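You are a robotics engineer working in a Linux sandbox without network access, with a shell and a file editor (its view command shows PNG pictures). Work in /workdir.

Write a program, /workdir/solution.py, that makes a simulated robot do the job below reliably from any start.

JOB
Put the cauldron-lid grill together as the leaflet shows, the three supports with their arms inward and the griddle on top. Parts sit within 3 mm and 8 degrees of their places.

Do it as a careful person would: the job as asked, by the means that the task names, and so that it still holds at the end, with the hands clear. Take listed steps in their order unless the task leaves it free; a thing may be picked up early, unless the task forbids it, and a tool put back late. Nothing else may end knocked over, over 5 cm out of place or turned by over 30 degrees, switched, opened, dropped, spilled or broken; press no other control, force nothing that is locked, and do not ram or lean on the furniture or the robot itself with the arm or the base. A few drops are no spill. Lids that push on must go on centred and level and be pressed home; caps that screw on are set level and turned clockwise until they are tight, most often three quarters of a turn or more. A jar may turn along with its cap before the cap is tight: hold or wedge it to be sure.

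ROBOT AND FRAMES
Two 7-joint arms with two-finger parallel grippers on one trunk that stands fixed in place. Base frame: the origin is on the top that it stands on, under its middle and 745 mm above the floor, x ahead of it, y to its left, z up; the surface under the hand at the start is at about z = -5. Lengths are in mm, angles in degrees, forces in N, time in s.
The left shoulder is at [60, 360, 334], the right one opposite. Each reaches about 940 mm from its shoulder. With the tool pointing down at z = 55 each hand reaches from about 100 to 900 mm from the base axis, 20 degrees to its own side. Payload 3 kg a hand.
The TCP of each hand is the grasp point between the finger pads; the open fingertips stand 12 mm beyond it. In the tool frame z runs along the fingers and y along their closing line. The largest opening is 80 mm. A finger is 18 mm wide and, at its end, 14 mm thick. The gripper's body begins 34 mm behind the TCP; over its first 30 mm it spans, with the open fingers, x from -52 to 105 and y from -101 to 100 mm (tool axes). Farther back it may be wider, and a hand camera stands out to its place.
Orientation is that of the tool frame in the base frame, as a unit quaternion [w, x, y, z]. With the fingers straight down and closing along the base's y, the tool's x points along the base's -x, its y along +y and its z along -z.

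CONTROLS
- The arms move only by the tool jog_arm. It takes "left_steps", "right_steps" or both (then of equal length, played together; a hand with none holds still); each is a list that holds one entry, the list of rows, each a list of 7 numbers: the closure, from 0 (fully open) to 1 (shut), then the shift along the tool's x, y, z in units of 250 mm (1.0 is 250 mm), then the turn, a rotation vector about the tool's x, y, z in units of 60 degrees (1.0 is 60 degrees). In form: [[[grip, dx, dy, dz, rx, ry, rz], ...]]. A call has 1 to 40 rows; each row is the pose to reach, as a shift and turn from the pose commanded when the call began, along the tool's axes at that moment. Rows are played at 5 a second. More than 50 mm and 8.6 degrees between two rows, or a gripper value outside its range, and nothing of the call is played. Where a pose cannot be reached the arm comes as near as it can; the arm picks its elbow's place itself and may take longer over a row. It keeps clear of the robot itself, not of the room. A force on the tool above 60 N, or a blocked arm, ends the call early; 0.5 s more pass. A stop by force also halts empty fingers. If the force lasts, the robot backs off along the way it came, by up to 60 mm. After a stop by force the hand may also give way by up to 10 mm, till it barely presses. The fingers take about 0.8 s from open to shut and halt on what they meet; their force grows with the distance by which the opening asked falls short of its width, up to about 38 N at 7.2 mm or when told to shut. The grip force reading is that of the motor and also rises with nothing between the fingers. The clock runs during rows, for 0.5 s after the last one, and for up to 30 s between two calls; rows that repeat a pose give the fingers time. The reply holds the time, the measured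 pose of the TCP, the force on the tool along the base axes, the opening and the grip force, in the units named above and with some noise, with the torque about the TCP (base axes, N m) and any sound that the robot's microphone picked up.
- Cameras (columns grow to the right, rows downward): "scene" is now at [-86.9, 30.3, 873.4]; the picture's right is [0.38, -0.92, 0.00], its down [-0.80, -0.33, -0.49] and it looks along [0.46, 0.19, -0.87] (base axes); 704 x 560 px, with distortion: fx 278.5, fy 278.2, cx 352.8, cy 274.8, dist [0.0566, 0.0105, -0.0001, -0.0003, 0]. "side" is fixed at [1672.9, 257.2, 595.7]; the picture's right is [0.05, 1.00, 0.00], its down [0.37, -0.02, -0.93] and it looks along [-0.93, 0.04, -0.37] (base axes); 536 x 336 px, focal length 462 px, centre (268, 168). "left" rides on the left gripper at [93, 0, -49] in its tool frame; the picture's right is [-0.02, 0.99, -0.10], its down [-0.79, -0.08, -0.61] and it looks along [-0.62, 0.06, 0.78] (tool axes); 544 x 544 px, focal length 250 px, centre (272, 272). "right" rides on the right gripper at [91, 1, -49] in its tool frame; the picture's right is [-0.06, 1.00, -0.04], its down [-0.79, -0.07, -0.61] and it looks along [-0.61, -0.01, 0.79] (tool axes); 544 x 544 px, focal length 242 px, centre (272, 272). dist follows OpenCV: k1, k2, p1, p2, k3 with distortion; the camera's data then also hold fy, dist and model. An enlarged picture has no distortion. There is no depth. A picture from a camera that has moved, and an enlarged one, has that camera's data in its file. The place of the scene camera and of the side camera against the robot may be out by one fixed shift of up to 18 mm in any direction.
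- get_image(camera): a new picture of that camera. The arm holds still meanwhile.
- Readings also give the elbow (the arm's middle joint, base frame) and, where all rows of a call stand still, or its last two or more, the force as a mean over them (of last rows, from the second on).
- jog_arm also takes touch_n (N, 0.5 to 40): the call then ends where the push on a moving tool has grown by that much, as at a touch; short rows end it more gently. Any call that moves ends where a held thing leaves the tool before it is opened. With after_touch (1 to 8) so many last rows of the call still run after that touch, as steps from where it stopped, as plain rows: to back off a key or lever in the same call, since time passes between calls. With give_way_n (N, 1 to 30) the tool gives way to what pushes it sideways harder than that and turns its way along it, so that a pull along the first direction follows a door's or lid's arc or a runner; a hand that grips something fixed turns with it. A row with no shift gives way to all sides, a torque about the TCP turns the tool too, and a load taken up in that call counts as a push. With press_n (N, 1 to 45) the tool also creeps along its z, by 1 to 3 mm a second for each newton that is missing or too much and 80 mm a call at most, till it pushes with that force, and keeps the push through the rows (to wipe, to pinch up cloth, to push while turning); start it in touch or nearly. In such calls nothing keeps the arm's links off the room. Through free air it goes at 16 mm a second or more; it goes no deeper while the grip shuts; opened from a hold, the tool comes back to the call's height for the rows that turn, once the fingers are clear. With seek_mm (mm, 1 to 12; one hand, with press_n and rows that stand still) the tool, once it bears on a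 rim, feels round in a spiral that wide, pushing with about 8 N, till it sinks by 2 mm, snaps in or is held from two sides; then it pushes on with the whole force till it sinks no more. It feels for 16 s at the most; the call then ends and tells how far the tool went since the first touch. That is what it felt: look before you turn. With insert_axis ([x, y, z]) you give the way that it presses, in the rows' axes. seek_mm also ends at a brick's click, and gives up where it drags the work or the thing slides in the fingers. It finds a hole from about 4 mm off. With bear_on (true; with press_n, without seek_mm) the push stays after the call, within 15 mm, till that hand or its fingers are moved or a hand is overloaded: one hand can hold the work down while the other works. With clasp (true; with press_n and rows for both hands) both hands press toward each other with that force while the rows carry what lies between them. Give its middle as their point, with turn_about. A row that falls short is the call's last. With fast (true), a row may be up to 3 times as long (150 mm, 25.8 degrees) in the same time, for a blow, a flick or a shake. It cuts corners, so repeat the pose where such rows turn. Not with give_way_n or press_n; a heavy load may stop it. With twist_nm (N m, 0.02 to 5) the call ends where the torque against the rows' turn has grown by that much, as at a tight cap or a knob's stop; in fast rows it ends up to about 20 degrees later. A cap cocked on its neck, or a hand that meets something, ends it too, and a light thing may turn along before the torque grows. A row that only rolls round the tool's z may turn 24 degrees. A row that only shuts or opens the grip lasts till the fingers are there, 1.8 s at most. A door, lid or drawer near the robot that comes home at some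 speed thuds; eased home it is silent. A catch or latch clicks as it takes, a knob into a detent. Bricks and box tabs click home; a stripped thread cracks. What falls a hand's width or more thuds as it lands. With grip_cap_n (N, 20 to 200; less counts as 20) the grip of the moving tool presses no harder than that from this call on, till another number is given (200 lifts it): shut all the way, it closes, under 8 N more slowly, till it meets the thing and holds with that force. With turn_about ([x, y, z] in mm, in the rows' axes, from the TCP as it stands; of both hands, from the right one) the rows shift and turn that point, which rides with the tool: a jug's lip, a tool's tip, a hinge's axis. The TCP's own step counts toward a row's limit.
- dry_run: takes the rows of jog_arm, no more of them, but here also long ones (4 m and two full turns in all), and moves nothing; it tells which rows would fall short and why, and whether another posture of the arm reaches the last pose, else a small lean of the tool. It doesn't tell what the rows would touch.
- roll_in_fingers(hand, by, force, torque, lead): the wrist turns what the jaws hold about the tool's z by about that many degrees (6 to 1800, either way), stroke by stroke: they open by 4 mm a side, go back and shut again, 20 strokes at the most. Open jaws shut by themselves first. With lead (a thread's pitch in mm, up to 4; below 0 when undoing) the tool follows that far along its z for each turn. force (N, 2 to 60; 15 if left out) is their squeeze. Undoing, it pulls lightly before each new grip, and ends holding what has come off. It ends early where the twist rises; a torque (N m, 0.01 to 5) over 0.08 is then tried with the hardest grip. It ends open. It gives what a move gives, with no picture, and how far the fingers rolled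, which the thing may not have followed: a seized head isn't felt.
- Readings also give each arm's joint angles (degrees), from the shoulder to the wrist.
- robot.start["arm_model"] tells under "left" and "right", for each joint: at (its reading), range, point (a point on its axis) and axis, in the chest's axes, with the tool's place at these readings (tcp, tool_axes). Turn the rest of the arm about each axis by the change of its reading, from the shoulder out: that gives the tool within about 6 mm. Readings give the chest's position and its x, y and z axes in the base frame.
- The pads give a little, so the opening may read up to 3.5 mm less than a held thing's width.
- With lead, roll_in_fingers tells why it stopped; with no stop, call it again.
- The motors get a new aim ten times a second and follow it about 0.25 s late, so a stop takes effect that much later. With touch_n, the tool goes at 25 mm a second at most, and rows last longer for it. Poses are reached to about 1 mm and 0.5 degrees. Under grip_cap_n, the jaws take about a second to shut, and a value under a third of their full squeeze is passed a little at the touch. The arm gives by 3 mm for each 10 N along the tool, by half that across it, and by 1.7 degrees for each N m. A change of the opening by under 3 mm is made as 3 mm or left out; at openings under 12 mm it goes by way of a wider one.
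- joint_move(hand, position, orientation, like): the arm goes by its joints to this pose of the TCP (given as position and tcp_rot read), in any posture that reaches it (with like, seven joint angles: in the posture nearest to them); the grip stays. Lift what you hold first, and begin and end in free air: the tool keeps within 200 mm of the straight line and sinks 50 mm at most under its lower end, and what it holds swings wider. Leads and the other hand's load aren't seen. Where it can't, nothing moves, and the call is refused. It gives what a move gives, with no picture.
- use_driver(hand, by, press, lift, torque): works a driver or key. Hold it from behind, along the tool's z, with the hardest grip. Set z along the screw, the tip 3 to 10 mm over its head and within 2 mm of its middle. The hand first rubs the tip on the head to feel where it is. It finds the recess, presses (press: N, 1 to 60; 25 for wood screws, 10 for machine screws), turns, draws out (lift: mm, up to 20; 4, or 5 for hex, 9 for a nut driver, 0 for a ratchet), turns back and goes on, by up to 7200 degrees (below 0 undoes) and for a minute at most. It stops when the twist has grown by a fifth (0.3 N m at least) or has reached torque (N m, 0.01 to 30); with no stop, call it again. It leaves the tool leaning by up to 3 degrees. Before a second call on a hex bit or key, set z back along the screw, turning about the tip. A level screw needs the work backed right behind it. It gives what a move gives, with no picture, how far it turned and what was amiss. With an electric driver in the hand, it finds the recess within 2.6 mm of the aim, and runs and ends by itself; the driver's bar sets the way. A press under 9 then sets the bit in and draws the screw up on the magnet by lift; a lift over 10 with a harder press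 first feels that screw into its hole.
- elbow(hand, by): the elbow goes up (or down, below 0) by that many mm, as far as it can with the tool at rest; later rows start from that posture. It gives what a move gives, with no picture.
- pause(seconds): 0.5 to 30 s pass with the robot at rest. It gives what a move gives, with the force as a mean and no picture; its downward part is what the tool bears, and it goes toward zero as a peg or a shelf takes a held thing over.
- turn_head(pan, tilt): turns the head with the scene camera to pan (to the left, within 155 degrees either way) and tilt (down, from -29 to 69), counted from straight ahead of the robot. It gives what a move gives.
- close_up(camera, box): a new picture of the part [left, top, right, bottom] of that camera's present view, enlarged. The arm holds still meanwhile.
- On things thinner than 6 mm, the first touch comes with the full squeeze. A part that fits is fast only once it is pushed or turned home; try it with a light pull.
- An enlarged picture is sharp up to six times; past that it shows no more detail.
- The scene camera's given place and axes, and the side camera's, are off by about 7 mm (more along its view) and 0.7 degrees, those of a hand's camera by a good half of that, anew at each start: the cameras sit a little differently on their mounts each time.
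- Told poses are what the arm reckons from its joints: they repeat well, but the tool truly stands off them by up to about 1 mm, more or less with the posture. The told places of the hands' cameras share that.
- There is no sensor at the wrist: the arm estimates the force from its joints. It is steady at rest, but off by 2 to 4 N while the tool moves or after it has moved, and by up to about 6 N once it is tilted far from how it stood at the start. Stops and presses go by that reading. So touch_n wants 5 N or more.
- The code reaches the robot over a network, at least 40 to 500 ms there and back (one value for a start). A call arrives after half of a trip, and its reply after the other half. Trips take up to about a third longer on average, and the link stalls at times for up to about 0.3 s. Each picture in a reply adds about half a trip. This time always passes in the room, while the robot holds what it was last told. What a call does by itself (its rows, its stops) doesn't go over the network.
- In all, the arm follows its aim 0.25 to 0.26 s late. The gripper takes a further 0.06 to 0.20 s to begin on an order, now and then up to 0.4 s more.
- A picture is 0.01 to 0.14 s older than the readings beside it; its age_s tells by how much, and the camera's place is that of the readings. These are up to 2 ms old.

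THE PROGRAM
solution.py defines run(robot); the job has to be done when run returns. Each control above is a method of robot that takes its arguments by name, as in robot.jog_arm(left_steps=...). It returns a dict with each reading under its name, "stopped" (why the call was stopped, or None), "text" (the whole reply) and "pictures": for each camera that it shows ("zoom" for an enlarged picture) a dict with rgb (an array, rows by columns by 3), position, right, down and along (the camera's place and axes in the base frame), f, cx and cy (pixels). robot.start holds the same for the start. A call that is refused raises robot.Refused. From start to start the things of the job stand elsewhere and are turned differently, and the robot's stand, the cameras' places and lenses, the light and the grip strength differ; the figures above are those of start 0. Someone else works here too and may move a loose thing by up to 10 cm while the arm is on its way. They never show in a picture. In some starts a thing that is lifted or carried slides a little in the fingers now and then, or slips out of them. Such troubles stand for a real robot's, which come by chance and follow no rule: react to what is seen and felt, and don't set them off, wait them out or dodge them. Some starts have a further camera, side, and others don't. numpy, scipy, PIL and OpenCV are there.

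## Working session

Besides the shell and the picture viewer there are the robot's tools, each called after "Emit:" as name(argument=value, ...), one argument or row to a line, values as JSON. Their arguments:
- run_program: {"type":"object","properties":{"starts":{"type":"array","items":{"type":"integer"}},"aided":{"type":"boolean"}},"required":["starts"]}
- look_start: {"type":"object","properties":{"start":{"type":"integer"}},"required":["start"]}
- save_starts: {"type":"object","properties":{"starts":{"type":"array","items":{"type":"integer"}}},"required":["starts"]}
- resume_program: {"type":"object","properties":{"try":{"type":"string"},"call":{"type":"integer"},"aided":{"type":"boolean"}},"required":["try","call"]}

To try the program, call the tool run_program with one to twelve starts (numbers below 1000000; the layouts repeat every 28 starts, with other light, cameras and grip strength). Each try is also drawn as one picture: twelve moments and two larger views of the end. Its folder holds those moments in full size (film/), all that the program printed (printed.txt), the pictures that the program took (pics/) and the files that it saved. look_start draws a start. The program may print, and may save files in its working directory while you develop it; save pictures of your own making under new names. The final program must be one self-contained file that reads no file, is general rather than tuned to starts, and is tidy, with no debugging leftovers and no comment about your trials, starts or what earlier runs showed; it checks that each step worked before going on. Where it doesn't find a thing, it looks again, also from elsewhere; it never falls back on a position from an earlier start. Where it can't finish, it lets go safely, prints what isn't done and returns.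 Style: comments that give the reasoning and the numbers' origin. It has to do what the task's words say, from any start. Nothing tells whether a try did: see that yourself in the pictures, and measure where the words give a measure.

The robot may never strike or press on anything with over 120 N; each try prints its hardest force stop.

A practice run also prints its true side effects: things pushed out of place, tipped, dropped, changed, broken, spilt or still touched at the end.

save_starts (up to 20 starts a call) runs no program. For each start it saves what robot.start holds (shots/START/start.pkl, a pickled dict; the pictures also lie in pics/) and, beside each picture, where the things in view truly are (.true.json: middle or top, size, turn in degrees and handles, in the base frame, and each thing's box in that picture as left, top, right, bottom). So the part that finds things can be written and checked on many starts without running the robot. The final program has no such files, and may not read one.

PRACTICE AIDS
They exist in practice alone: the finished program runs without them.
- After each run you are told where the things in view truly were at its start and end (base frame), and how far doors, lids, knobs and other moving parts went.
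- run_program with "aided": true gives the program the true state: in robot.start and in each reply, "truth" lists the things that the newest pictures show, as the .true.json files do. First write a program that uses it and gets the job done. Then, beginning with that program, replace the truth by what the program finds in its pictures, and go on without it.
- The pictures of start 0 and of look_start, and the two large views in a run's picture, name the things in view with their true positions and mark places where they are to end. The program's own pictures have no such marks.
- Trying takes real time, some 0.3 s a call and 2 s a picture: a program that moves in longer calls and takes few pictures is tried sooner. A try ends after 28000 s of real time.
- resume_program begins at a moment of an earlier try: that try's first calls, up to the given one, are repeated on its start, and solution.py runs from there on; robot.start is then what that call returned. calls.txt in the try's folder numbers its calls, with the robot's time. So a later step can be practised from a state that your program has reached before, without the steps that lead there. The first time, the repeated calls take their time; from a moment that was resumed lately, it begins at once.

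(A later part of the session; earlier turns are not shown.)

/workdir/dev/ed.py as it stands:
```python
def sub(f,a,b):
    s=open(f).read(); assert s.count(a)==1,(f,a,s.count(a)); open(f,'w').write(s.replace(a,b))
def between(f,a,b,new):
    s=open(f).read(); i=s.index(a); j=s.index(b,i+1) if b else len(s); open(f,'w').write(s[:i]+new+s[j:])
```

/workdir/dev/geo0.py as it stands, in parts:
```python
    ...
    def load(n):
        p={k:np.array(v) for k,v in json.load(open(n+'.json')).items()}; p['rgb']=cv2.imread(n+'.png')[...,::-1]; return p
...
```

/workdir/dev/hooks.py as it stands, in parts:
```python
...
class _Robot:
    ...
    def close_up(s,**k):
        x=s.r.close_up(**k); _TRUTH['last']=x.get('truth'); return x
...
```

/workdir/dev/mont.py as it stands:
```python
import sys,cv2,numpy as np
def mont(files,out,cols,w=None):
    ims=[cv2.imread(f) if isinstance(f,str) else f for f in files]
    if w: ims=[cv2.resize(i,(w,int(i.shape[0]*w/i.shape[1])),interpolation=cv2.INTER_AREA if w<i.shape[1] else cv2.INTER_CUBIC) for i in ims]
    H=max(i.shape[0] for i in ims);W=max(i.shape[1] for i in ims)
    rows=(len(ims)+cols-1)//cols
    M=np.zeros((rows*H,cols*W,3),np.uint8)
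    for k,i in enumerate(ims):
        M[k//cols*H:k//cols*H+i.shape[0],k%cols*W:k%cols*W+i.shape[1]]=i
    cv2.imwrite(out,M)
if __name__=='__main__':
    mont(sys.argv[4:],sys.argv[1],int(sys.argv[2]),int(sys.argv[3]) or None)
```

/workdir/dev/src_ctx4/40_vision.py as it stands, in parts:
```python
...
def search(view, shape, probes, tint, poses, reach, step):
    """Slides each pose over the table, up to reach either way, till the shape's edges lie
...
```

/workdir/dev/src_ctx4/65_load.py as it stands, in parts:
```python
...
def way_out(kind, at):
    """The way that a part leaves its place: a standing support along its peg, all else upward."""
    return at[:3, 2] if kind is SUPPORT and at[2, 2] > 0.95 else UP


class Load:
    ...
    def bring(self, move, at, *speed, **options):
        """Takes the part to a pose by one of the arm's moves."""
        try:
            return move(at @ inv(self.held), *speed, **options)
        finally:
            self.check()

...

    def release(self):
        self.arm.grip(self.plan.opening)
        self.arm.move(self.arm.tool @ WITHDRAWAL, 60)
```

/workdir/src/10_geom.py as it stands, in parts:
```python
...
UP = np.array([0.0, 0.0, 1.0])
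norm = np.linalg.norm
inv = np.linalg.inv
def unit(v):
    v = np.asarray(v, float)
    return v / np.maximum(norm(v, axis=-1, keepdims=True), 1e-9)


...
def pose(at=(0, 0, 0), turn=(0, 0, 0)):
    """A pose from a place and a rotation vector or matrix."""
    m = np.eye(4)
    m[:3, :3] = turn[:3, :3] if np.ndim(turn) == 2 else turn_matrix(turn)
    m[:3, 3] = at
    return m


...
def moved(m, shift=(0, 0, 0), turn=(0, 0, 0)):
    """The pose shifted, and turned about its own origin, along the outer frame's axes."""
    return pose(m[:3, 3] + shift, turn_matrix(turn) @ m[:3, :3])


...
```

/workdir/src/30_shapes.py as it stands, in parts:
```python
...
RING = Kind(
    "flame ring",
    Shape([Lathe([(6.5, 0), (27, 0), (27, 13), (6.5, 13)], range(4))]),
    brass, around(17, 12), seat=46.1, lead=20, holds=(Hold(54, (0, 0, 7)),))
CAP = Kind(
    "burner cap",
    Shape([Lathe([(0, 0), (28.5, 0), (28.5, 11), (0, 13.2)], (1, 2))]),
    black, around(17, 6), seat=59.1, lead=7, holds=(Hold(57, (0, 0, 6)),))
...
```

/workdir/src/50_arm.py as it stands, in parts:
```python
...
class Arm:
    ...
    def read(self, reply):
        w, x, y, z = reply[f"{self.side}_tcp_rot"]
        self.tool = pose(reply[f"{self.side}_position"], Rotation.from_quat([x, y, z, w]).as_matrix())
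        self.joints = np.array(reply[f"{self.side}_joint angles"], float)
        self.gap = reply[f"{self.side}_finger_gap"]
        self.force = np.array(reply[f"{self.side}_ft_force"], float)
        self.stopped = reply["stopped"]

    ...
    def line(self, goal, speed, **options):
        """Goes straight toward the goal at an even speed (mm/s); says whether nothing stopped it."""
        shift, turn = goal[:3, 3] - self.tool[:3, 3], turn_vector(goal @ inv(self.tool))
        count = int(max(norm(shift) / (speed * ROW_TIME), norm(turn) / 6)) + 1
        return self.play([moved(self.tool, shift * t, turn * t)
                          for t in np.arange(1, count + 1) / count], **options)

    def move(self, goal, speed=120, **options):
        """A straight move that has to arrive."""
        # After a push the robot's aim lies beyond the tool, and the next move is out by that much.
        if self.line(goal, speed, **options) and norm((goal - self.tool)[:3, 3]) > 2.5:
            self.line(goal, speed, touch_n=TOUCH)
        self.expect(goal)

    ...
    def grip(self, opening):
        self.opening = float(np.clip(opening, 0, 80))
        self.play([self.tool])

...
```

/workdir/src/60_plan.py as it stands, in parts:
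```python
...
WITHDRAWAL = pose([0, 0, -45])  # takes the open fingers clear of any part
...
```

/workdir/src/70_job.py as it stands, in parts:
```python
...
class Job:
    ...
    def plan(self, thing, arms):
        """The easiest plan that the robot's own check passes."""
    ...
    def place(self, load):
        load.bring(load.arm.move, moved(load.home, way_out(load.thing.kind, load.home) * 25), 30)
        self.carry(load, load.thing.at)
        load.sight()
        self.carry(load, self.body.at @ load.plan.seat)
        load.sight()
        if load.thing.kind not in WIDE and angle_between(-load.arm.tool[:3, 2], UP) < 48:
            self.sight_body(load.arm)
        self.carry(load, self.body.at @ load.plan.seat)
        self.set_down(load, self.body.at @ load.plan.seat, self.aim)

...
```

View /tmp/m.png

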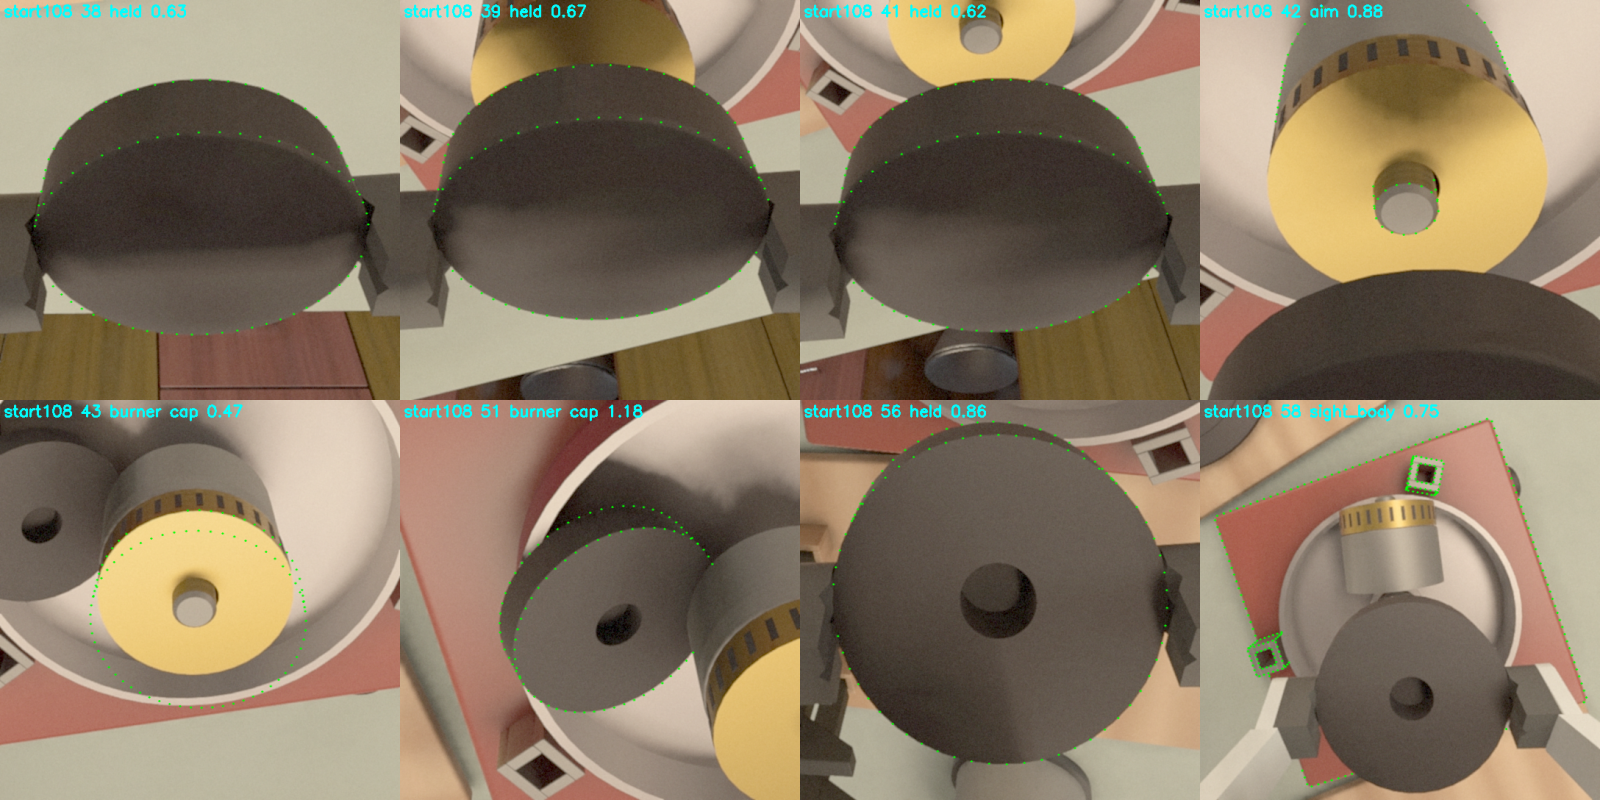

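```bash
cd /workdir
for f in runs/0{17,19,20,21,22,23,24,25}_start*/printed.txt; do grep -v '^$' $f | grep -A1 "lowered True" | grep -- '->' | sed "s|^|$f |"; done | python3 -c "
import sys,re
n=0
for l in sys.stdin:
    n+=1
    e=[float(x) for x in re.search(r'err \[(.*?)\]',l)[1].split()]
    F=[float(x) for x in re.search(r'F \[(.*?)\]',l)[1].split()]
    if max(map(abs,e))>0.8 or max(map(abs,F[:2]))>4: print(l[5:150].strip())
print(n)"
cat > solution.py <<'E'
import numpy as np, cv2
def run(robot):
    def show(r,l): print(l,r['left_position'],r['left_finger_gap'],r['left_finger_force'],r['left_ft_force'],r['left_wrist_torque'],r['stopped'])
    def pic(n):
        cv2.imwrite('x%d.png'%n,robot.close_up(camera='left',box=[122,200,422,500])['pictures']['zoom']['rgb'][:,:,::-1])
    show(robot.start,'start'); pic(0)
    g=1-78/80
    show(robot.jog_arm(left_steps=[[[g,0,0,0,0,0,0]]]),'open'); pic(1)
    show(robot.pause(seconds=1),'pause')
    show(robot.jog_arm(left_steps=[[[g,0,0,-4/250,0,0,0]]]),'up'); pic(2)
    show(robot.jog_arm(left_steps=[[[g,0,0,-6/250,0,0,0]]]),'up'); pic(3)
E
```

```text
019_start0/printed.txt [ 244]     r n1 ->[424.5 187.7  64.7] err [ 0.   0.1 -1.3] rot 0.6 gap 55.2 F [-1. -2.  3.]
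019_start0/printed.txt [ 321]     l n1 ->[425.  188.2  90. ] err [ 0.2 -0.1 -1.1] rot 0.0 gap 74.2 F [-0.  0.  1.]
019_start0/printed.txt [ 391]     l n1 ->[424.1 187.7 108.6] err [-1.2  0.1 -1.2] rot 0.0 gap 73.8 F [ 0. -0. -0.]
019_start0/printed.txt [ 509]     l n1 ->[424.1 186.4 121.1] err [-0.2 -0.1 -0.9] rot 0.6 gap 76.8 F [1. 0. 0.]
019_start0/printed.txt [ 683]     r n1 ->[514.2 181.9 123.2] err [ 0.1 -1.  -0.8] rot 0.6 gap 30.4 F [-2. -2.  1.]
019_start0/printed.txt [ 761]     r n1 ->[372.9 111.9 123.1] err [-0.2  0.1 -1.1] rot 0.0 gap 30.4 F [-1. -0.  3.]
019_start0/printed.txt [ 839]     l n1 ->[424.  187.7 185.7] err [-0.1  0.1 -1. ] rot 0.0 gap 47.1 F [ 0.  0. -0.]
019_start2/printed.txt [ 315]     r n1 ->[499.  -13.   66.6] err [-1.2  0.1 -0.4] rot 0.5 gap 55.2 F [-2.  3.  3.]
019_start2/printed.txt [ 708]     r n1 ->[410.2   3.6 125.7] err [ 0.  -0.2 -1.2] rot 0.0 gap 30.6 F [-1.  1.  1.]
019_start2/printed.txt [ 795]     r n1 ->[529.8 -99.4 126.1] err [ 0.1  0.9 -0.1] rot 0.6 gap 30.6 F [-0.  1.  0.]
019_start2/printed.txt [ 870]     l n1 ->[500.2 -13.6 188.2] err [ 0.1  0.  -1. ] rot 0.7 gap 46.5 F [-0. -1.  1.]
019_start5/printed.txt [ 330]     l n1 ->[424.6 175.2  74.6] err [-0.2  0.1 -1.3] rot 0.0 gap 67.6 F [-1.  1. -0.]
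019_start5/printed.txt [ 603]     r n1 ->[381.2 245.2 118.4] err [ 0.1 -0.5 -1.2] rot 0.3 gap 29.2 F [ 1.  1. -1.]
019_start5/printed.txt [ 699]     r n1 ->[504.7 178.9 106.5] err [-1.  -0.1 -1.3] rot 0.0 gap 29.2 F [-1.  1.  1.]
019_start5/printed.txt [ 798]     r n1 ->[391.1 116.5 116.6] err [ 0.   0.2 -0.9] rot 0.2 gap 59.1 F [-0.  1.  0.]
019_start5/printed.txt [ 895]     l n1 ->[423.8 174.3 162.3] err [ 0.1  0.  -0.9] rot 0.0 gap 44.2 F [-1.  0. -0.]
019_start6/printed.txt [ 266]     l n1 ->[563.   90.6  63.6] err [-1.1  0.  -2.1] rot 0.0 gap 54.5 F [ 1. -0.  1.]
019_start6/printed.txt [ 340]     l n1 ->[562.2  91.   84. ] err [ 0.  -0.1 -1. ] rot 0.6 gap 72.5 F [ 1. -1. -1.]
019_start6/printed.txt [ 422]     l n1 ->[559.8  90.9 106.7] err [ 0.1 -0.1 -1.2] rot 0.0 gap 72.5 F [ 1. -1.  0.]
019_start6/printed.txt [ 516]     l n1 ->[561.5  91.2 118.2] err [-1.2  0.  -1.1] rot 0.0 gap 75.6 F [ 0. -1.  1.]
019_start6/printed.txt [ 697]     r n1 ->[646.8  60.9 118.9] err [-1.1 -0.3 -1.3] rot 0.6 gap 30.0 F [-0. -1. -0.]
019_start6/printed.txt [ 883]     l n1 ->[562.6  91.  179.8] err [-0.2 -0.1 -0.9] rot 0.6 gap 45.6 F [0. 1. 1.]
020_start1/printed.txt [ 704]     r n1 ->[381.  102.5 129.3] err [ 1.1  0.  -0.8] rot 0.0 gap 60.4 F [-0. -3.  1.]
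020_start1/printed.txt [ 842]     l n1 ->[435.3 152.2 180.3] err [ 0.4  0.2 -1.4] rot 0.0 gap 45.2 F [ 1. -0.  0.]
020_start10/printed.txt [ 394]     l n1 ->[ 370.7 -285.7   82.2] err [-0.2 -0.3 -0.9] rot 0.0 gap 69.3 F [1. 0. 2.]
020_start10/printed.txt [ 620]     l n1 ->[ 426.3 -223.6  115.5] err [-0.1  0.2 -1.3] rot 0.5 gap 29.4 F [1. 0. 2.]
020_start10/printed.txt [ 761]     l n1 ->[ 396.8 -364.2  115.6] err [ 0.9 -0.5 -0.8] rot 0.1 gap 29.4 F [ 1. -0.  1.]
020_start11/printed.txt [ 510]     r n1 ->[ 484.7 -134.7  107.2] err [-0.1 -0.2 -1.2] rot 0.6 gap 72.2 F [-0. -1. -1.]
020_start11/printed.txt [ 660]     r n1 ->[ 553.6 -183.2  108.8] err [-1.   0.2 -1.2] rot 0.4 gap 29.4 F [ 1. -1. -4.]
020_start11/printed.txt [ 811]     r n1 ->[ 485.3 -136.1  166. ] err [-0.5  0.4 -1.1] rot 0.5 gap 43.7 F [-0.  0.  1.]
020_start17/printed.txt [ 338]     l n1 ->[521.1 103.9  60.5] err [ 0.2 -0.2 -1.3] rot 0.0 gap 53.4 F [3. 0. 2.]
020_start17/printed.txt [ 551]     l n1 ->[522.  103.6 114.1] err [-0.6  0.2 -1. ] rot 0.5 gap 73.3 F [ 1. -1.  1.]
020_start17/printed.txt [ 622]     r n1 ->[517.6 187.1 114.8] err [-0.3 -1.1 -0.1] rot 0.0 gap 29.6 F [-1. -0.  0.]
020_start17/printed.txt [ 699]     r n1 ->[597.1  64.9 114.3] err [-0.6  0.6 -1. ] rot 0.3 gap 29.6 F [-0. -1.  0.]
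020_start22/printed.txt [ 383]     r n1 ->[510.4 115.3  85.8] err [ 0.2  0.1 -1.1] rot 0.0 gap 75.9 F [ 2. -1.  2.]
020_start22/printed.txt [ 678]     l n1 ->[519.6  22.4 121.6] err [ 0.1  0.9 -1.1] rot 0.5 gap 30.8 F [-2. -3. -1.]
020_start22/printed.txt [ 748]     l n1 ->[423.7 154.6 122.3] err [ 0.1 -0.2 -1.2] rot 0.0 gap 30.8 F [-2. -1.  0.]
020_start3/printed.txt [ 654]     r n1 ->[380.6 239.9 124. ] err [ 0.7 -1.3 -0.2] rot 0.5 gap 30.4 F [-1. -0.  2.]
020_start3/printed.txt [ 826]     r n1 ->[376.8  79.1 156.1] err [-0.2 -0.7 -1.4] rot 0.7 gap 29.8 F [-0. -1.  1.]
020_start4/printed.txt [ 611]     r n1 ->[491.8 -15.5 123.9] err [-0.8 -1.3 -0.6] rot 0.7 gap 30.8 F [1. 0. 1.]
020_start4/printed.txt [ 758]     r n1 ->[ 383.9 -139.8  124.8] err [-1.1  0.1 -1. ] rot 0.6 gap 30.8 F [1. 0. 1.]
020_start9/printed.txt [ 557]     r n1 ->[ 426.7 -119.4  100.5] err [ 0.2  0.2 -1. ] rot 0.5 gap 68.8 F [-0. -1.  0.]
020_start9/printed.txt [ 770]     r n1 ->[ 485.9 -177.3  107.5] err [-0.1 -0.2 -0.9] rot 0.6 gap 29.3 F [-0.  0.  0.]
020_start9/printed.txt [ 940]     r n1 ->[ 425.5 -119.3  164.2] err [-0.3 -0.2 -1.3] rot 0.1 gap 44.1 F [-2. -0. -1.]
021_start12/printed.txt [ 461]     r n1 ->[ 359.7 -238.5  114.3] err [ 0.3  0.1 -1. ] rot 0.4 gap 75.6 F [-0.  1.  1.]
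021_start12/printed.txt [ 975]     r n1 ->[ 359.5 -238.9  192.7] err [ 0.5  0.3 -1.1] rot 0.3 gap 48.2 F [-1.  0.  1.]
021_start13/printed.txt [ 556]     r n2 ->[382.3 234.9 104.4] err [-0.2  0.6 -0.8] rot 0.1 gap 11.2 F [-4.  5. -1.]
021_start13/printed.txt [ 811]     l n1 ->[430.1 170.5 162.9] err [-0.1  0.2 -1.1] rot 0.3 gap 44.4 F [ 0.  0. -1.]
021_start14/printed.txt [ 390]     l n1 ->[ 378.7 -201.5   59. ] err [ 0.   0.1 -1.1] rot 0.3 gap 54.6 F [-1. -1.  2.]
021_start16/printed.txt [ 407]     l n1 ->[414.8 184.5  88.4] err [ 0.1 -0.3 -0.9] rot 0.0 gap 75.8 F [ 0.  0. -0.]
021_start16/printed.txt [ 528]     l n1 ->[414.5 183.8 123.1] err [-0.1 -0.3 -1. ] rot 0.0 gap 79.7 F [-0.  1.  2.]
021_start18/printed.txt [ 712]     r n2 ->[385.7 -15.4 107.5] err [-0.9 -0.1  0.1] rot 0.4 gap 11.6 F [ 2. -0. -2.]
021_start18/printed.txt [ 843]     l n1 ->[448.4  37.7 169.4] err [ 0.1 -0.2 -1. ] rot 0.0 gap 45.5 F [ 0. -1.  0.]
021_start7/printed.txt [ 349]     l n1 ->[ 396.1 -244.4   59.4] err [-0.2  0.  -1.1] rot 0.0 gap 53.1 F [-1. -2.  1.]
021_start7/printed.txt [ 488]     r n1 ->[ 398.9 -244.   100. ] err [ 0.   0.2 -1. ] rot 0.0 gap 71.4 F [-0.  1.  1.]
021_start8/printed.txt [ 640]     r n2 ->[346.8  74.4 126.5] err [ 0.   0.1 -0.9] rot 0.4 gap 41.7 F [2. 1. 1.]
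022_start14/printed.txt [ 467]     l n1 ->[ 378.5 -200.2   80.4] err [ 0.1  0.4 -1. ] rot 0.0 gap 72.5 F [-1. -0.  3.]
022_start14/printed.txt [ 813]     l n1 ->[ 436.  -128.   112.6] err [-1.5 -1.  -1. ] rot 0.4 gap 30.0 F [-1.  0.  6.]
022_start19/printed.txt [ 528]     l n1 ->[488.8  96.5 101.1] err [-0.5  0.2 -1.3] rot 0.7 gap 73.4 F [-1.  1. -2.]
022_start19/printed.txt [ 611]     l n1 ->[890.1 125.1  14.7] err [ 0.   0.2 -1. ] rot 0.0 gap 76.3 F [-2.  2.  0.]
022_start20/printed.txt [ 904]     r n1 ->[360.2 271.3 116.6] err [ 0.8  1.1 -0.2] rot 0.0 gap 30.2 F [ 3. -2. -1.]
022_start20/printed.txt [ 992]     r n1 ->[392.1 120.7 117.8] err [-0.2  1.   0.2] rot 0.1 gap 30.2 F [ 2.  0. -1.]
022_start20/printed.txt [1486]     l n1 ->[369.4 279.3  92.8] err [-0.8  1.1  0.2] rot 0.4 gap 32.5 F [-3.  4. -1.]
022_start20/printed.txt [1593]     r n1 ->[362.8 271.2 117.2] err [-0.3  0.  -1.3] rot 0.6 gap 30.2 F [ 2.  1. -2.]
022_start21/printed.txt [ 353]     l n1 ->[438.  162.5  65.1] err [-0.9  0.1 -0.3] rot 0.3 gap 52.8 F [1. 0. 3.]
022_start21/printed.txt [ 901]     l n1 ->[534.  171.5  94.1] err [ 1.1  1.  -0.1] rot 0.5 gap 32.5 F [ 2. -1. -0.]
022_start21/printed.txt [ 990]     l n1 ->[405.   87.5 138.3] err [-0.1  0.  -1.1] rot 0.0 gap 29.7 F [-0. -1.  1.]
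022_start21/printed.txt [1194]     l n1 ->[526.4 171.5 116.4] err [-0.9  0.  -1.3] rot 0.5 gap 29.7 F [-1.  0.  0.]
022_start23/printed.txt [1128]     r n1 ->[486.9 168.8 109.5] err [-0.1 -1.  -0.3] rot 0.3 gap 29.6 F [2. 0. 1.]
022_start24/printed.txt [ 601]     l n1 ->[455.7  60.1 122.6] err [-0.2 -0.1 -1.1] rot 0.0 gap 77.5 F [-1.  0. -2.]
022_start24/printed.txt [ 866]     r n1 ->[541.9  21.9 122.5] err [ 0.1  0.1 -1.1] rot 0.2 gap 30.7 F [-1. -1.  0.]
022_start25/printed.txt [ 369]     r n1 ->[364.5 222.   64.2] err [ 0.1  0.  -1. ] rot 0.6 gap 52.6 F [-0. -0.  0.]
022_start25/printed.txt [ 655]     r n1 ->[364.8 220.1 106.5] err [-0.1  0.  -1.2] rot 0.0 gap 70.8 F [ 0. -0.  1.]
023_start19/printed.txt [ 752]     r n1 ->[473.5 185.2 111.7] err [ 0.1 -1.   0.4] rot 0.2 gap 30.1 F [-0. -1. -1.]
023_start19/printed.txt [ 846]     r n1 ->[419.8  41.2 112.5] err [-0.1 -0.5 -1.7] rot 0.0 gap 30.1 F [0. 1. 1.]
023_start19/printed.txt [ 939]     r n1 ->[571.4  67.  112.3] err [-0.1  0.1 -1.4] rot 0.0 gap 30.1 F [ 0. -0.  0.]
023_start25/printed.txt [ 327]     r n1 ->[365.5 221.8  64.4] err [-0.3 -0.1 -1.1] rot 0.0 gap 52.5 F [0. 0. 0.]
023_start25/printed.txt [ 790]     r n1 ->[448.6 223.5 114.3] err [-0.3 -0.1 -1.4] rot 0.5 gap 29.5 F [-0. -1.  1.]
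023_start25/printed.txt [ 983]     l n1 ->[367.  221.  175.1] err [-1.1  0.1  0. ] rot 0.0 gap 44.7 F [2. 1. 2.]
023_start27/printed.txt [ 835]     r n1 ->[570.6 159.2 117.2] err [-1.2  0.   0.1] rot 0.0 gap 30.6 F [2. 0. 1.]
023_start27/printed.txt [1041]     l n1 ->[478.2 165.1 185.3] err [ 0.3 -0.1 -1.1] rot 0.0 gap 46.6 F [ 1.  2. -0.]
023_start36/printed.txt [ 715]     r n1 ->[408.9 190.1 112.4] err [ 0.  -0.9 -1. ] rot 0.5 gap 29.4 F [-1.  1. -0.]
023_start47/printed.txt [ 466]     r n1 ->[488.4  98.4  79. ] err [ 0.2 -0.1 -1.2] rot 0.0 gap 72.5 F [-1.  1.  2.]
023_start47/printed.txt [ 554]     l n1 ->[490.5  97.3 101.2] err [ 0.   0.2 -1.2] rot 0.0 gap 73.1 F [-0.  0.  4.]
023_start47/printed.txt [ 738]     r n1 ->[474.8 185.7 110.8] err [ 0.1 -0.9 -1.1] rot 0.8 gap 30.2 F [3. 1. 2.]
023_start47/printed.txt [ 822]     r n1 ->[420.2  40.8 111.5] err [ 0.2 -0.2 -1. ] rot 0.0 gap 30.2 F [-0. -0.  2.]
023_start47/printed.txt [ 913]     r n1 ->[572.9  67.3 110. ] err [-1.  -0.2 -0.9] rot 0.0 gap 30.2 F [-0.  0.  2.]
023_start53/printed.txt [ 400]     r n1 ->[365.1 221.9  64.8] err [-0.1  0.3 -1. ] rot 0.0 gap 52.8 F [0. 0. 1.]
023_start53/printed.txt [ 546]     r n1 ->[366.5 221.6 106.1] err [-0.8 -0.3 -1.2] rot 0.0 gap 69.6 F [0. 2. 1.]
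023_start53/printed.txt [ 848]     r n1 ->[321.8 295.  115.1] err [ 0.8 -1.   0. ] rot 0.0 gap 29.7 F [-1.  1.  1.]
023_start53/printed.txt [ 938]     r n1 ->[450.1 223.2 115.5] err [ 0.2  0.1 -1.3] rot 0.2 gap 29.7 F [1. 1. 1.]
024_start14/printed.txt [ 386]     l n1 ->[ 378.5 -200.7   63.3] err [ 0.2  0.  -1.1] rot 0.0 gap 55.4 F [ 0. -3.  3.]
024_start14/printed.txt [ 613]     r n1 ->[ 378.4 -200.5  116.3] err [-0.1 -0.1 -1.5] rot 0.2 gap 75.7 F [-0.  1.  0.]
024_start14/printed.txt [ 778]     l n1 ->[ 290.  -188.   112.1] err [-1.1 -0.2 -0.2] rot 0.0 gap 30.0 F [0. 0. 3.]
024_start14/printed.txt [ 953]     r n1 ->[ 377.9 -200.4  177.4] err [ 0.  -0.1 -1.1] rot 0.0 gap 46.8 F [ 0.  0. -0.]
024_start15/printed.txt [ 366]     l n1 ->[412.9 149.8  63.6] err [-0.1 -1.  -0.1] rot 0.0 gap 55.1 F [1. 1. 1.]
024_start15/printed.txt [ 741]     r n1 ->[360.7 221.  116.8] err [-0.1 -1.  -1. ] rot 0.5 gap 30.2 F [0. 1. 0.]
024_start15/printed.txt [ 894]     r n1 ->[384.4  80.3 133.7] err [-0.1  0.  -1.1] rot 0.0 gap 62.6 F [ 1. -1.  2.]
024_start15/printed.txt [1016]     l n1 ->[414.4 149.6 182.7] err [-0.4  0.5 -1.1] rot 0.5 gap 47.0 F [-0.  1. -0.]
024_start21/printed.txt [ 384]     l n1 ->[437.7 163.2  66.7] err [-0.3  0.  -1. ] rot 0.0 gap 52.8 F [-1. -2.  0.]
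024_start21/printed.txt [ 466]     l n1 ->[437.9 162.5  86.8] err [-1.2 -0.2 -0.1] rot 0.5 gap 70.7 F [ 0. -0.  0.]
024_start21/printed.txt [ 692]     r n1 ->[389.  233.2 117. ] err [ 0.  -1.2 -1.2] rot 0.0 gap 29.7 F [1. 1. 1.]
024_start21/printed.txt [ 778]     r n1 ->[523.7 169.8 116.7] err [-0.8  0.5 -1. ] rot 0.6 gap 29.7 F [-0.  0.  1.]
024_start21/printed.txt [ 969]     l n1 ->[437.9 163.  179.3] err [ 0.  -0.2 -0.9] rot 0.0 gap 45.8 F [-0.  0.  0.]
024_start25/printed.txt [ 330]     r n1 ->[365.3 222.   63.6] err [ 0.5  0.1 -1.1] rot 0.1 gap 53.4 F [1. 0. 1.]
024_start25/printed.txt [ 473]     r n1 ->[365.4 220.5 104.9] err [-0.4 -0.2 -1.6] rot 0.0 gap 69.9 F [-0.  0.  2.]
024_start26/printed.txt [ 318]     l n1 ->[ 324.4 -298.4   67.2] err [-0.4  0.2 -0.9] rot 0.0 gap 54.1 F [-1.  0.  0.]
024_start26/printed.txt [ 893]     r n1 ->[ 323.1 -297.5  183.5] err [-0.2  0.3 -1.1] rot 0.6 gap 46.2 F [0. 0. 1.]
024_start6/printed.txt [ 637]     l n1 ->[546.3 177.6 115.9] err [ 0.1 -1.1  0. ] rot 0.0 gap 30.0 F [0. 1. 0.]
024_start6/printed.txt [ 736]     r n1 ->[646.8  60.8 115.5] err [-0.9  0.1  0.2] rot 0.2 gap 30.0 F [ 2. -1.  2.]
024_start6/printed.txt [ 924]     l n1 ->[562.7  90.2 179. ] err [ 0.7 -0.4 -1. ] rot 0.2 gap 45.6 F [-1. -1. -0.]
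024_start8/printed.txt [ 690]     r n1 ->[409.  191.  110.7] err [ 0.  -1.1 -1.1] rot 0.0 gap 30.4 F [2. 1. 0.]
024_start8/printed.txt [ 771]     r n1 ->[332.7  66.3 110. ] err [ 0.1  0.  -1.9] rot 0.1 gap 30.4 F [2. 1. 2.]
024_start8/printed.txt [ 857]     r n1 ->[479.9  62.5 109.9] err [ 0.  0. -1.] rot 0.0 gap 30.4 F [2. 0. 1.]
024_start8/printed.txt [ 937]     l n1 ->[407.5 106.5 172.2] err [ 0.   0.2 -1.2] rot 0.0 gap 45.2 F [0. 0. 1.]
025_start100/printed.txt [ 529]     l n1 ->[414.4 184.6 123. ] err [ 0.3  0.1 -1. ] rot 0.0 gap 79.0 F [-0. -2.  2.]
025_start100/printed.txt [ 799]     r n1 ->[389.5 108.4 137.7] err [ 0.3  0.3 -1.2] rot 0.0 gap 65.5 F [ 4. -1.  1.]
025_start101/printed.txt [ 645]     l n1 ->[521.1 103.5 115.5] err [ 0.1  0.6 -1. ] rot 0.2 gap 72.9 F [-1. -1.  0.]
025_start101/printed.txt [ 818]     r n1 ->[598.7  64.8 110.3] err [-0.1 -0.2 -1. ] rot 0.0 gap 29.5 F [ 1. -0.  1.]
025_start103/printed.txt [ 758]     r n1 ->[473.8 186.2 113.2] err [ 0.  -1.2 -0.1] rot 0.1 gap 30.0 F [-0. -1. -0.]
025_start103/printed.txt [1097]     l n1 ->[489.2  98.7 183.8] err [ 0.1 -0.1 -0.9] rot 0.4 gap 46.2 F [-2. -0. -0.]
025_start104/printed.txt [ 452]     r n1 ->[420.  205.   64.4] err [-0.1 -0.2 -1.1] rot 0.2 gap 54.7 F [-0.  2.  1.]
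025_start104/printed.txt [ 776]     r n1 ->[361.8 272.2 117.9] err [ 0.9 -1.3 -0.2] rot 0.4 gap 30.2 F [-2.  1.  1.]
025_start104/printed.txt [ 949]     r n1 ->[392.1 120.9 117. ] err [ 0.  0. -1.] rot 0.0 gap 30.2 F [-1. -0.  2.]
025_start106/printed.txt [ 765]     l n1 ->[519.8  23.8 117.8] err [ 0.1  1.2 -0.2] rot 0.5 gap 30.7 F [-0. -2.  1.]
025_start106/printed.txt [ 854]     l n1 ->[424.9 153.9 117.4] err [ 0.   0.4 -1.3] rot 0.5 gap 30.7 F [-1. -2.  1.]
025_start106/printed.txt [1028]     l n1 ->[509.7 116.6 185.5] err [-0.1 -0.1 -1.1] rot 0.1 gap 48.0 F [0. 0. 2.]
025_start107/printed.txt [ 357]     l n1 ->[516.8  87.9  57.8] err [ 0.1 -0.2 -1. ] rot 0.0 gap 53.0 F [-1. -1. -0.]
025_start107/printed.txt [ 917]     r n1 ->[459.2  21.8 108. ] err [ 0.  -0.1 -0.9] rot 0.2 gap 29.8 F [-2. -1.  3.]
025_start107/printed.txt [1001]     l n1 ->[515.2  88.8 170.9] err [ 0.2  0.  -1.1] rot 0.5 gap 45.8 F [-3. -0. -2.]
025_start108/printed.txt [ 641]     l n1 ->[455.8  57.6 124.1] err [ 2.9 -0.1 -0.4] rot 0.4 gap 77.5 F [ 7. -2. -1.]
359
```

Emit:
resume_program(
  try="025_start108",
  call=273,
  aided=true,
)

```text
start 108: the program ran to its end; ended at 496 s after 8 calls; force stops 0; side effects: the hand isn't clear of grill cap; picture: runs/026_start108/film.png
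truly, at the start (base frame, mm): grill body middle [455.0, 56.0, 40.0], turned 6.0 degrees; drip pan middle [193.0, -11.0, 17.0], turned 27.0 degrees; burner head middle [651.0, 49.0, 30.0], turned 61.0 degrees; flame ring middle [723.0, 63.0, 11.0], turned 89.0 degrees; burner cap middle [796.0, 89.0, 11.0], turned 45.0 degrees; lid support middle [123.0, 126.0, 56.0], turned 101.0 degrees; lid support middle [180.0, 137.0, 56.0], turned 101.0 degrees; lid support middle [237.0, 148.0, 56.0], turned 101.0 degrees; cauldron lid griddle middle [691.0, 206.0, 31.0], turned 4.0 degrees; grill leaflet middle [588.0, 407.0, 121.0], turned 12.0 degrees; burner parts board middle [694.0, 153.0, -1.0], turned 18.0 degrees
truly, at the end (base frame, mm): grill body middle [454.0, 56.0, 40.0], turned 6.0 degrees; drip pan middle [454.0, 60.0, 59.0], turned 74.0 degrees; burner head middle [454.0, 60.0, 91.0], turned 53.0 degrees; flame ring middle [455.0, 61.0, 103.0], turned 81.0 degrees; burner cap middle [455.0, 60.0, 117.0], turned 19.0 degrees; lid support middle [123.0, 126.0, 56.0], turned 101.0 degrees; lid support middle [180.0, 137.0, 56.0], turned 101.0 degrees; lid support middle [237.0, 148.0, 56.0], turned 101.0 degrees; cauldron lid griddle middle [691.0, 206.0, 31.0], turned 4.0 degrees; burner parts board middle [694.0, 153.0, -1.0], turned 18.0 degrees; grill parts board middle [198.0, 45.0, 8.0], turned 11.0 degrees; grill leaflet middle [588.0, 407.0, 121.0], turned 12.0 degrees
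start [455.6, 57.6, 124.3] 58.4 40.3 [-0.9, 0.2, -0.8] [-0.04, 0.0, 0.12] None
open [458.7, 57.4, 123.9] 77.5 0.1 [7.6, -1.1, -1.8] [-0.3, -0.04, 0.06] None
pause [458.7, 57.3, 124.3] 77.5 0.1 [7.8, 0.0, -2.0] [-0.28, -0.07, 0.02] None
up [459.0, 57.3, 127.2] 77.2 0.0 [7.8, -2.0, -1.6] [0.11, -0.1, -0.14] None
up [456.0, 58.3, 133.2] 78.5 0.0 [-0.5, 0.1, -0.6] [-0.2, -0.04, -0.01] None
```

```bash
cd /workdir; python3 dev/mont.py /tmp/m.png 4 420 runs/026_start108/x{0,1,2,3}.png
```

```text
(no output)
```

View /tmp/m.png

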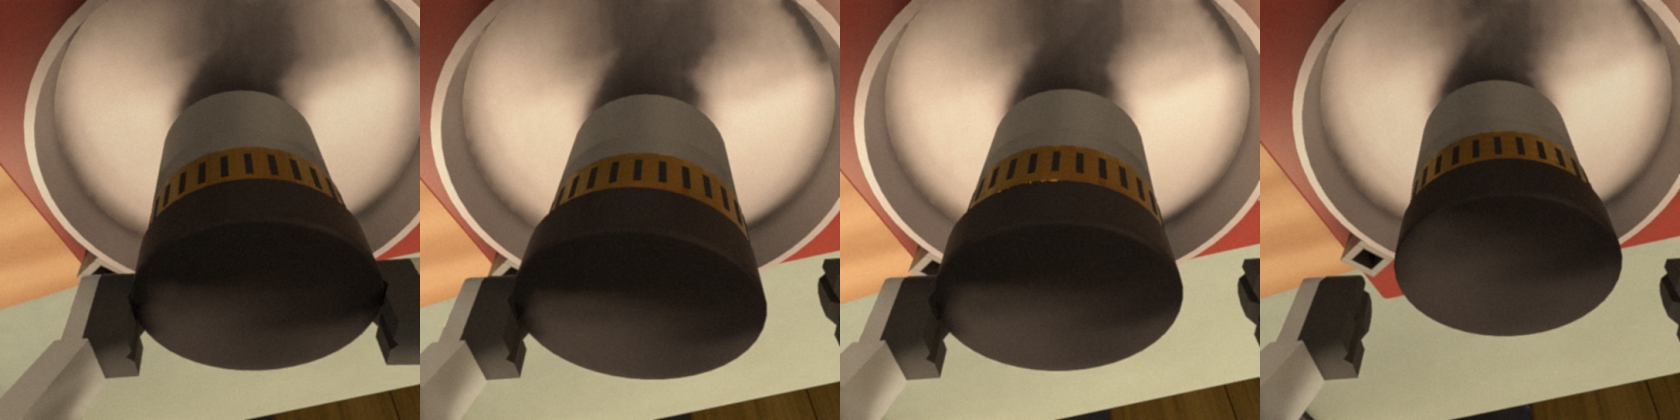

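```bash
cd /workdir && cat > solution.py <<'E'
import numpy as np, cv2
def run(robot):
    def show(r,l): print(l,r['left_position'],r['left_finger_gap'],r['left_ft_force'],r['stopped'])
    g=1-78/80
    show(robot.jog_arm(left_steps=[[[g,0,0,0,0,0,0]]]),'open')
    for d in (4,4,4,-24,12):
        n=int(abs(d)/2)
        show(robot.jog_arm(left_steps=[[[g,d*(i+1)/n/250,0,0,0,0,0] for i in range(n)]]),'x%d'%d)
E
```

```text
(no output)
```

Emit:
resume_program(
  try="025_start108",
  call=273,
  aided=true,
)

```text
start 108: the program ran to its end; ended at 499 s after 6 calls; force stops 0; side effects: the hand isn't clear of grill cap; picture: runs/027_start108/film.png
truly, at the start (base frame, mm): grill body middle [455.0, 56.0, 40.0], turned 6.0 degrees; drip pan middle [193.0, -11.0, 17.0], turned 27.0 degrees; burner head middle [651.0, 49.0, 30.0], turned 61.0 degrees; flame ring middle [723.0, 63.0, 11.0], turned 89.0 degrees; burner cap middle [796.0, 89.0, 11.0], turned 45.0 degrees; lid support middle [123.0, 126.0, 56.0], turned 101.0 degrees; lid support middle [180.0, 137.0, 56.0], turned 101.0 degrees; lid support middle [237.0, 148.0, 56.0], turned 101.0 degrees; cauldron lid griddle middle [691.0, 206.0, 31.0], turned 4.0 degrees; grill leaflet middle [588.0, 407.0, 121.0], turned 12.0 degrees; burner parts board middle [694.0, 153.0, -1.0], turned 18.0 degrees
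truly, at the end (base frame, mm): grill body middle [454.0, 56.0, 40.0], turned 6.0 degrees; drip pan middle [455.0, 60.0, 59.0], turned 74.0 degrees; burner head middle [455.0, 60.0, 91.0], turned 51.0 degrees; flame ring middle [455.0, 61.0, 103.0], turned 80.0 degrees; burner cap middle [455.0, 60.0, 117.0], turned 14.0 degrees; lid support middle [123.0, 126.0, 56.0], turned 101.0 degrees; lid support middle [180.0, 137.0, 56.0], turned 101.0 degrees; lid support middle [237.0, 148.0, 56.0], turned 101.0 degrees; cauldron lid griddle middle [691.0, 206.0, 31.0], turned 4.0 degrees; burner parts board middle [694.0, 153.0, -1.0], turned 18.0 degrees; grill parts board middle [198.0, 45.0, 8.0], turned 11.0 degrees; grill leaflet middle [588.0, 407.0, 121.0], turned 12.0 degrees
open [458.6, 57.4, 123.6] 77.5 [7.4, -1.7, -1.1] None
x4 [456.5, 61.9, 123.3] 78.5 [-1.6, 0.5, 0.0] None
x4 [456.7, 65.4, 123.3] 78.5 [-1.3, -0.5, -0.9] None
x4 [457.4, 69.1, 123.2] 78.5 [-0.6, -0.1, -0.8] None
x-24 [453.4, 45.6, 123.6] 78.5 [-0.5, -0.1, 1.4] None
x12 [456.1, 58.0, 123.5] 78.5 [-0.7, 0.8, 1.0] None
```

```bash
cd /workdir && python3 - <<'E'
exec(open('/workdir/dev/ed.py').read())
between('src/65_load.py','    def release(self):',None,'''    def release(self):
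        arm, tool, force = self.arm, self.arm.tool, self.arm.force
        arm.grip(self.plan.opening)
        # A pad that has caught on the part's edge pulls the hand aside. Lifting would flip
        # the part off its pin, so the pad is slid along it instead.
        for slide in (6, -6):
            if abs((inv(tool) @ arm.tool)[1, 3]) > 1.5 or abs((arm.force - force) @ tool[:3, 1]) > 4:
                arm.line(moved(tool, slide * unit(np.cross(UP, tool[:3, 1]))), 10)
        arm.line(arm.tool @ pose([0, 0, -12]), 15)
        arm.move(tool @ WITHDRAWAL, 60)


''')
sub('src/70_job.py','''        load.bring(load.arm.move, moved(load.home, way_out(load.thing.kind, load.home) * 25), 30)
''','''        way, outward = way_out(load.thing.kind, load.home), (load.thing.middle - self.body.place) * [1, 1, 0]
        if load.thing.kind in (RING, CAP) and 25 < norm(outward) < 65:
            way = unit(outward) + 0.7 * UP  # it has fallen into the pan, with an edge under the head
        load.bring(load.arm.move, moved(load.home, unit(way) * 25), 30)
''')
E
dev/build.sh dev
grep -v '^$' runs/025_start102/printed.txt | awk '/^\[ (79|8[0-6])/' | grep -E "plan|held|aim|lowered|TOUCH|sight_body" | cut -c1-130; echo; grep -v '^$' runs/025_start103/printed.txt | grep -B9 -A45 -m1 "SETBACK" | grep -E "plan|held|find|SETB|left the|fit pick" | cut -c1-150
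```

```text
[ 791]   held lid support 56 first 0.68 best 0.68 [ 0.44 -0.14 -0.32] [-0.06 -0.13 -0.02]
[ 802]   held lid support 57 first 0.72 best 0.72 [-0.    0.   -0.04] [-0.03  0.31  0.11]
[ 803]   fit sight_body [58] found 0.88 [ 0.04  0.03 -0.09] [ 0.   -0.   -0.06] 
[ 813]   held lid support 59 first 0.71 best 0.71 [-0.54 -0.04  0.15] [ 0.01 -0.16  0.05]
[ 814]   fit aim [60] found 0.78 [-0.33  0.09  0.04] [-0.  0. -0.] 
[ 823]     r n4 ->[383.6 -16.9 119.4] err [-0.1 -0.5  2.4] rot 0.3 gap 11.6 F [-4. -1. -2.] T stopped in row 4 (right hand): TOUCH
[ 823]   lowered False [-0.3 -0.6 13.7]
[ 827]   held lid support 61 first 0.72 best 0.72 [-0.23 -0.    0.06] [ 0.   -0.14 -0.  ]
[ 828]   fit aim [62] found 0.77 [-0.46  0.09  0.08] [-0.  0. -0.] 
[ 836]     r n4 ->[383.7 -16.7 119.5] err [0.2 0.3 4.3] rot 0.5 gap 11.6 F [ 0.  2. -0.] T stopped in row 4 (right hand): TOUCH 
[ 836]   lowered False [ 0.6  0.5 15.7]
[ 840]   held lid support 63 first 0.71 best 0.71 [ 0.1   0.03 -0.01] [-0.   -0.03 -0.04]
[ 841]   fit aim [64] found 0.79 [-0.34 -0.1   0.05] [0. 0. 0.] 
[ 849]     r n4 ->[384.5 -16.3 119.5] err [0.4 0.5 4.2] rot 0.4 gap 11.6 F [-0.  1. -2.] T stopped in row 4 (right hand): TOUCH 
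[ 849]   lowered False [ 0.5  0.  15.6]
[ 853]   held lid support 65 first 0.72 best 0.72 [ 0.03 -0.01 -0.02] [-0.02  0.12  0.01]
[ 854]   fit aim [66] found 0.78 [-0.36 -0.02  0.04] [-0.  0. -0.] 
[ 865]   lowered True [0.2 0.  0.1]

[ 806]   fit pick [53] found 0.88 [-0.25  0.4  -0.43] [-0.   -0.    0.01] like 1.31
[ 815]     r n6 ->[155.4 116.6 237.2] err [  0.3  -0.9 -66.7] rot 0.1 gap 0.0 F [-2. -1. -0.]  stopped in row 4 (right hand): the held thing left the 
[ 815] SETBACK the right hand did not arrive (stopped in row 4 (right hand): the held thing left the tool; the commanded pose is now the measured one)
[ 815] SETBACK the lid support is not in the fingers
[ 833]   find lid support [54, 55] [1.16, 1.18] 1.17 [261.2 152.4   2.1] tilt 4; 0.32 [258.8 175.8   0.4] tilt 6; off [-0.  0.  1.]
[ 840]  plan lid support right cost 52.8 width 12.1 pitch -0 yaw 106 seat [ 77.04 -44.48   0.  ] [  0.   0. -30.]
[ 847]   fit pick [56] found 0.88 [-0.24  0.43 -0.75] [-0.   -0.    0.35] like 1.40
[ 861]   held lid support 57 first 0.76 best 0.76 [ 0.29 -0.08 -0.07] [-0.07 -0.01  0.19]
[ 874]   held lid support 58 first 0.69 best 0.69 [-0.17 -0.04  0.13] [-0.04  0.06  0.05]
[ 886]   held lid support 60 first 0.70 best 0.70 [-0.44  0.02 -0.1 ] [0.03 0.55 0.06]
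```

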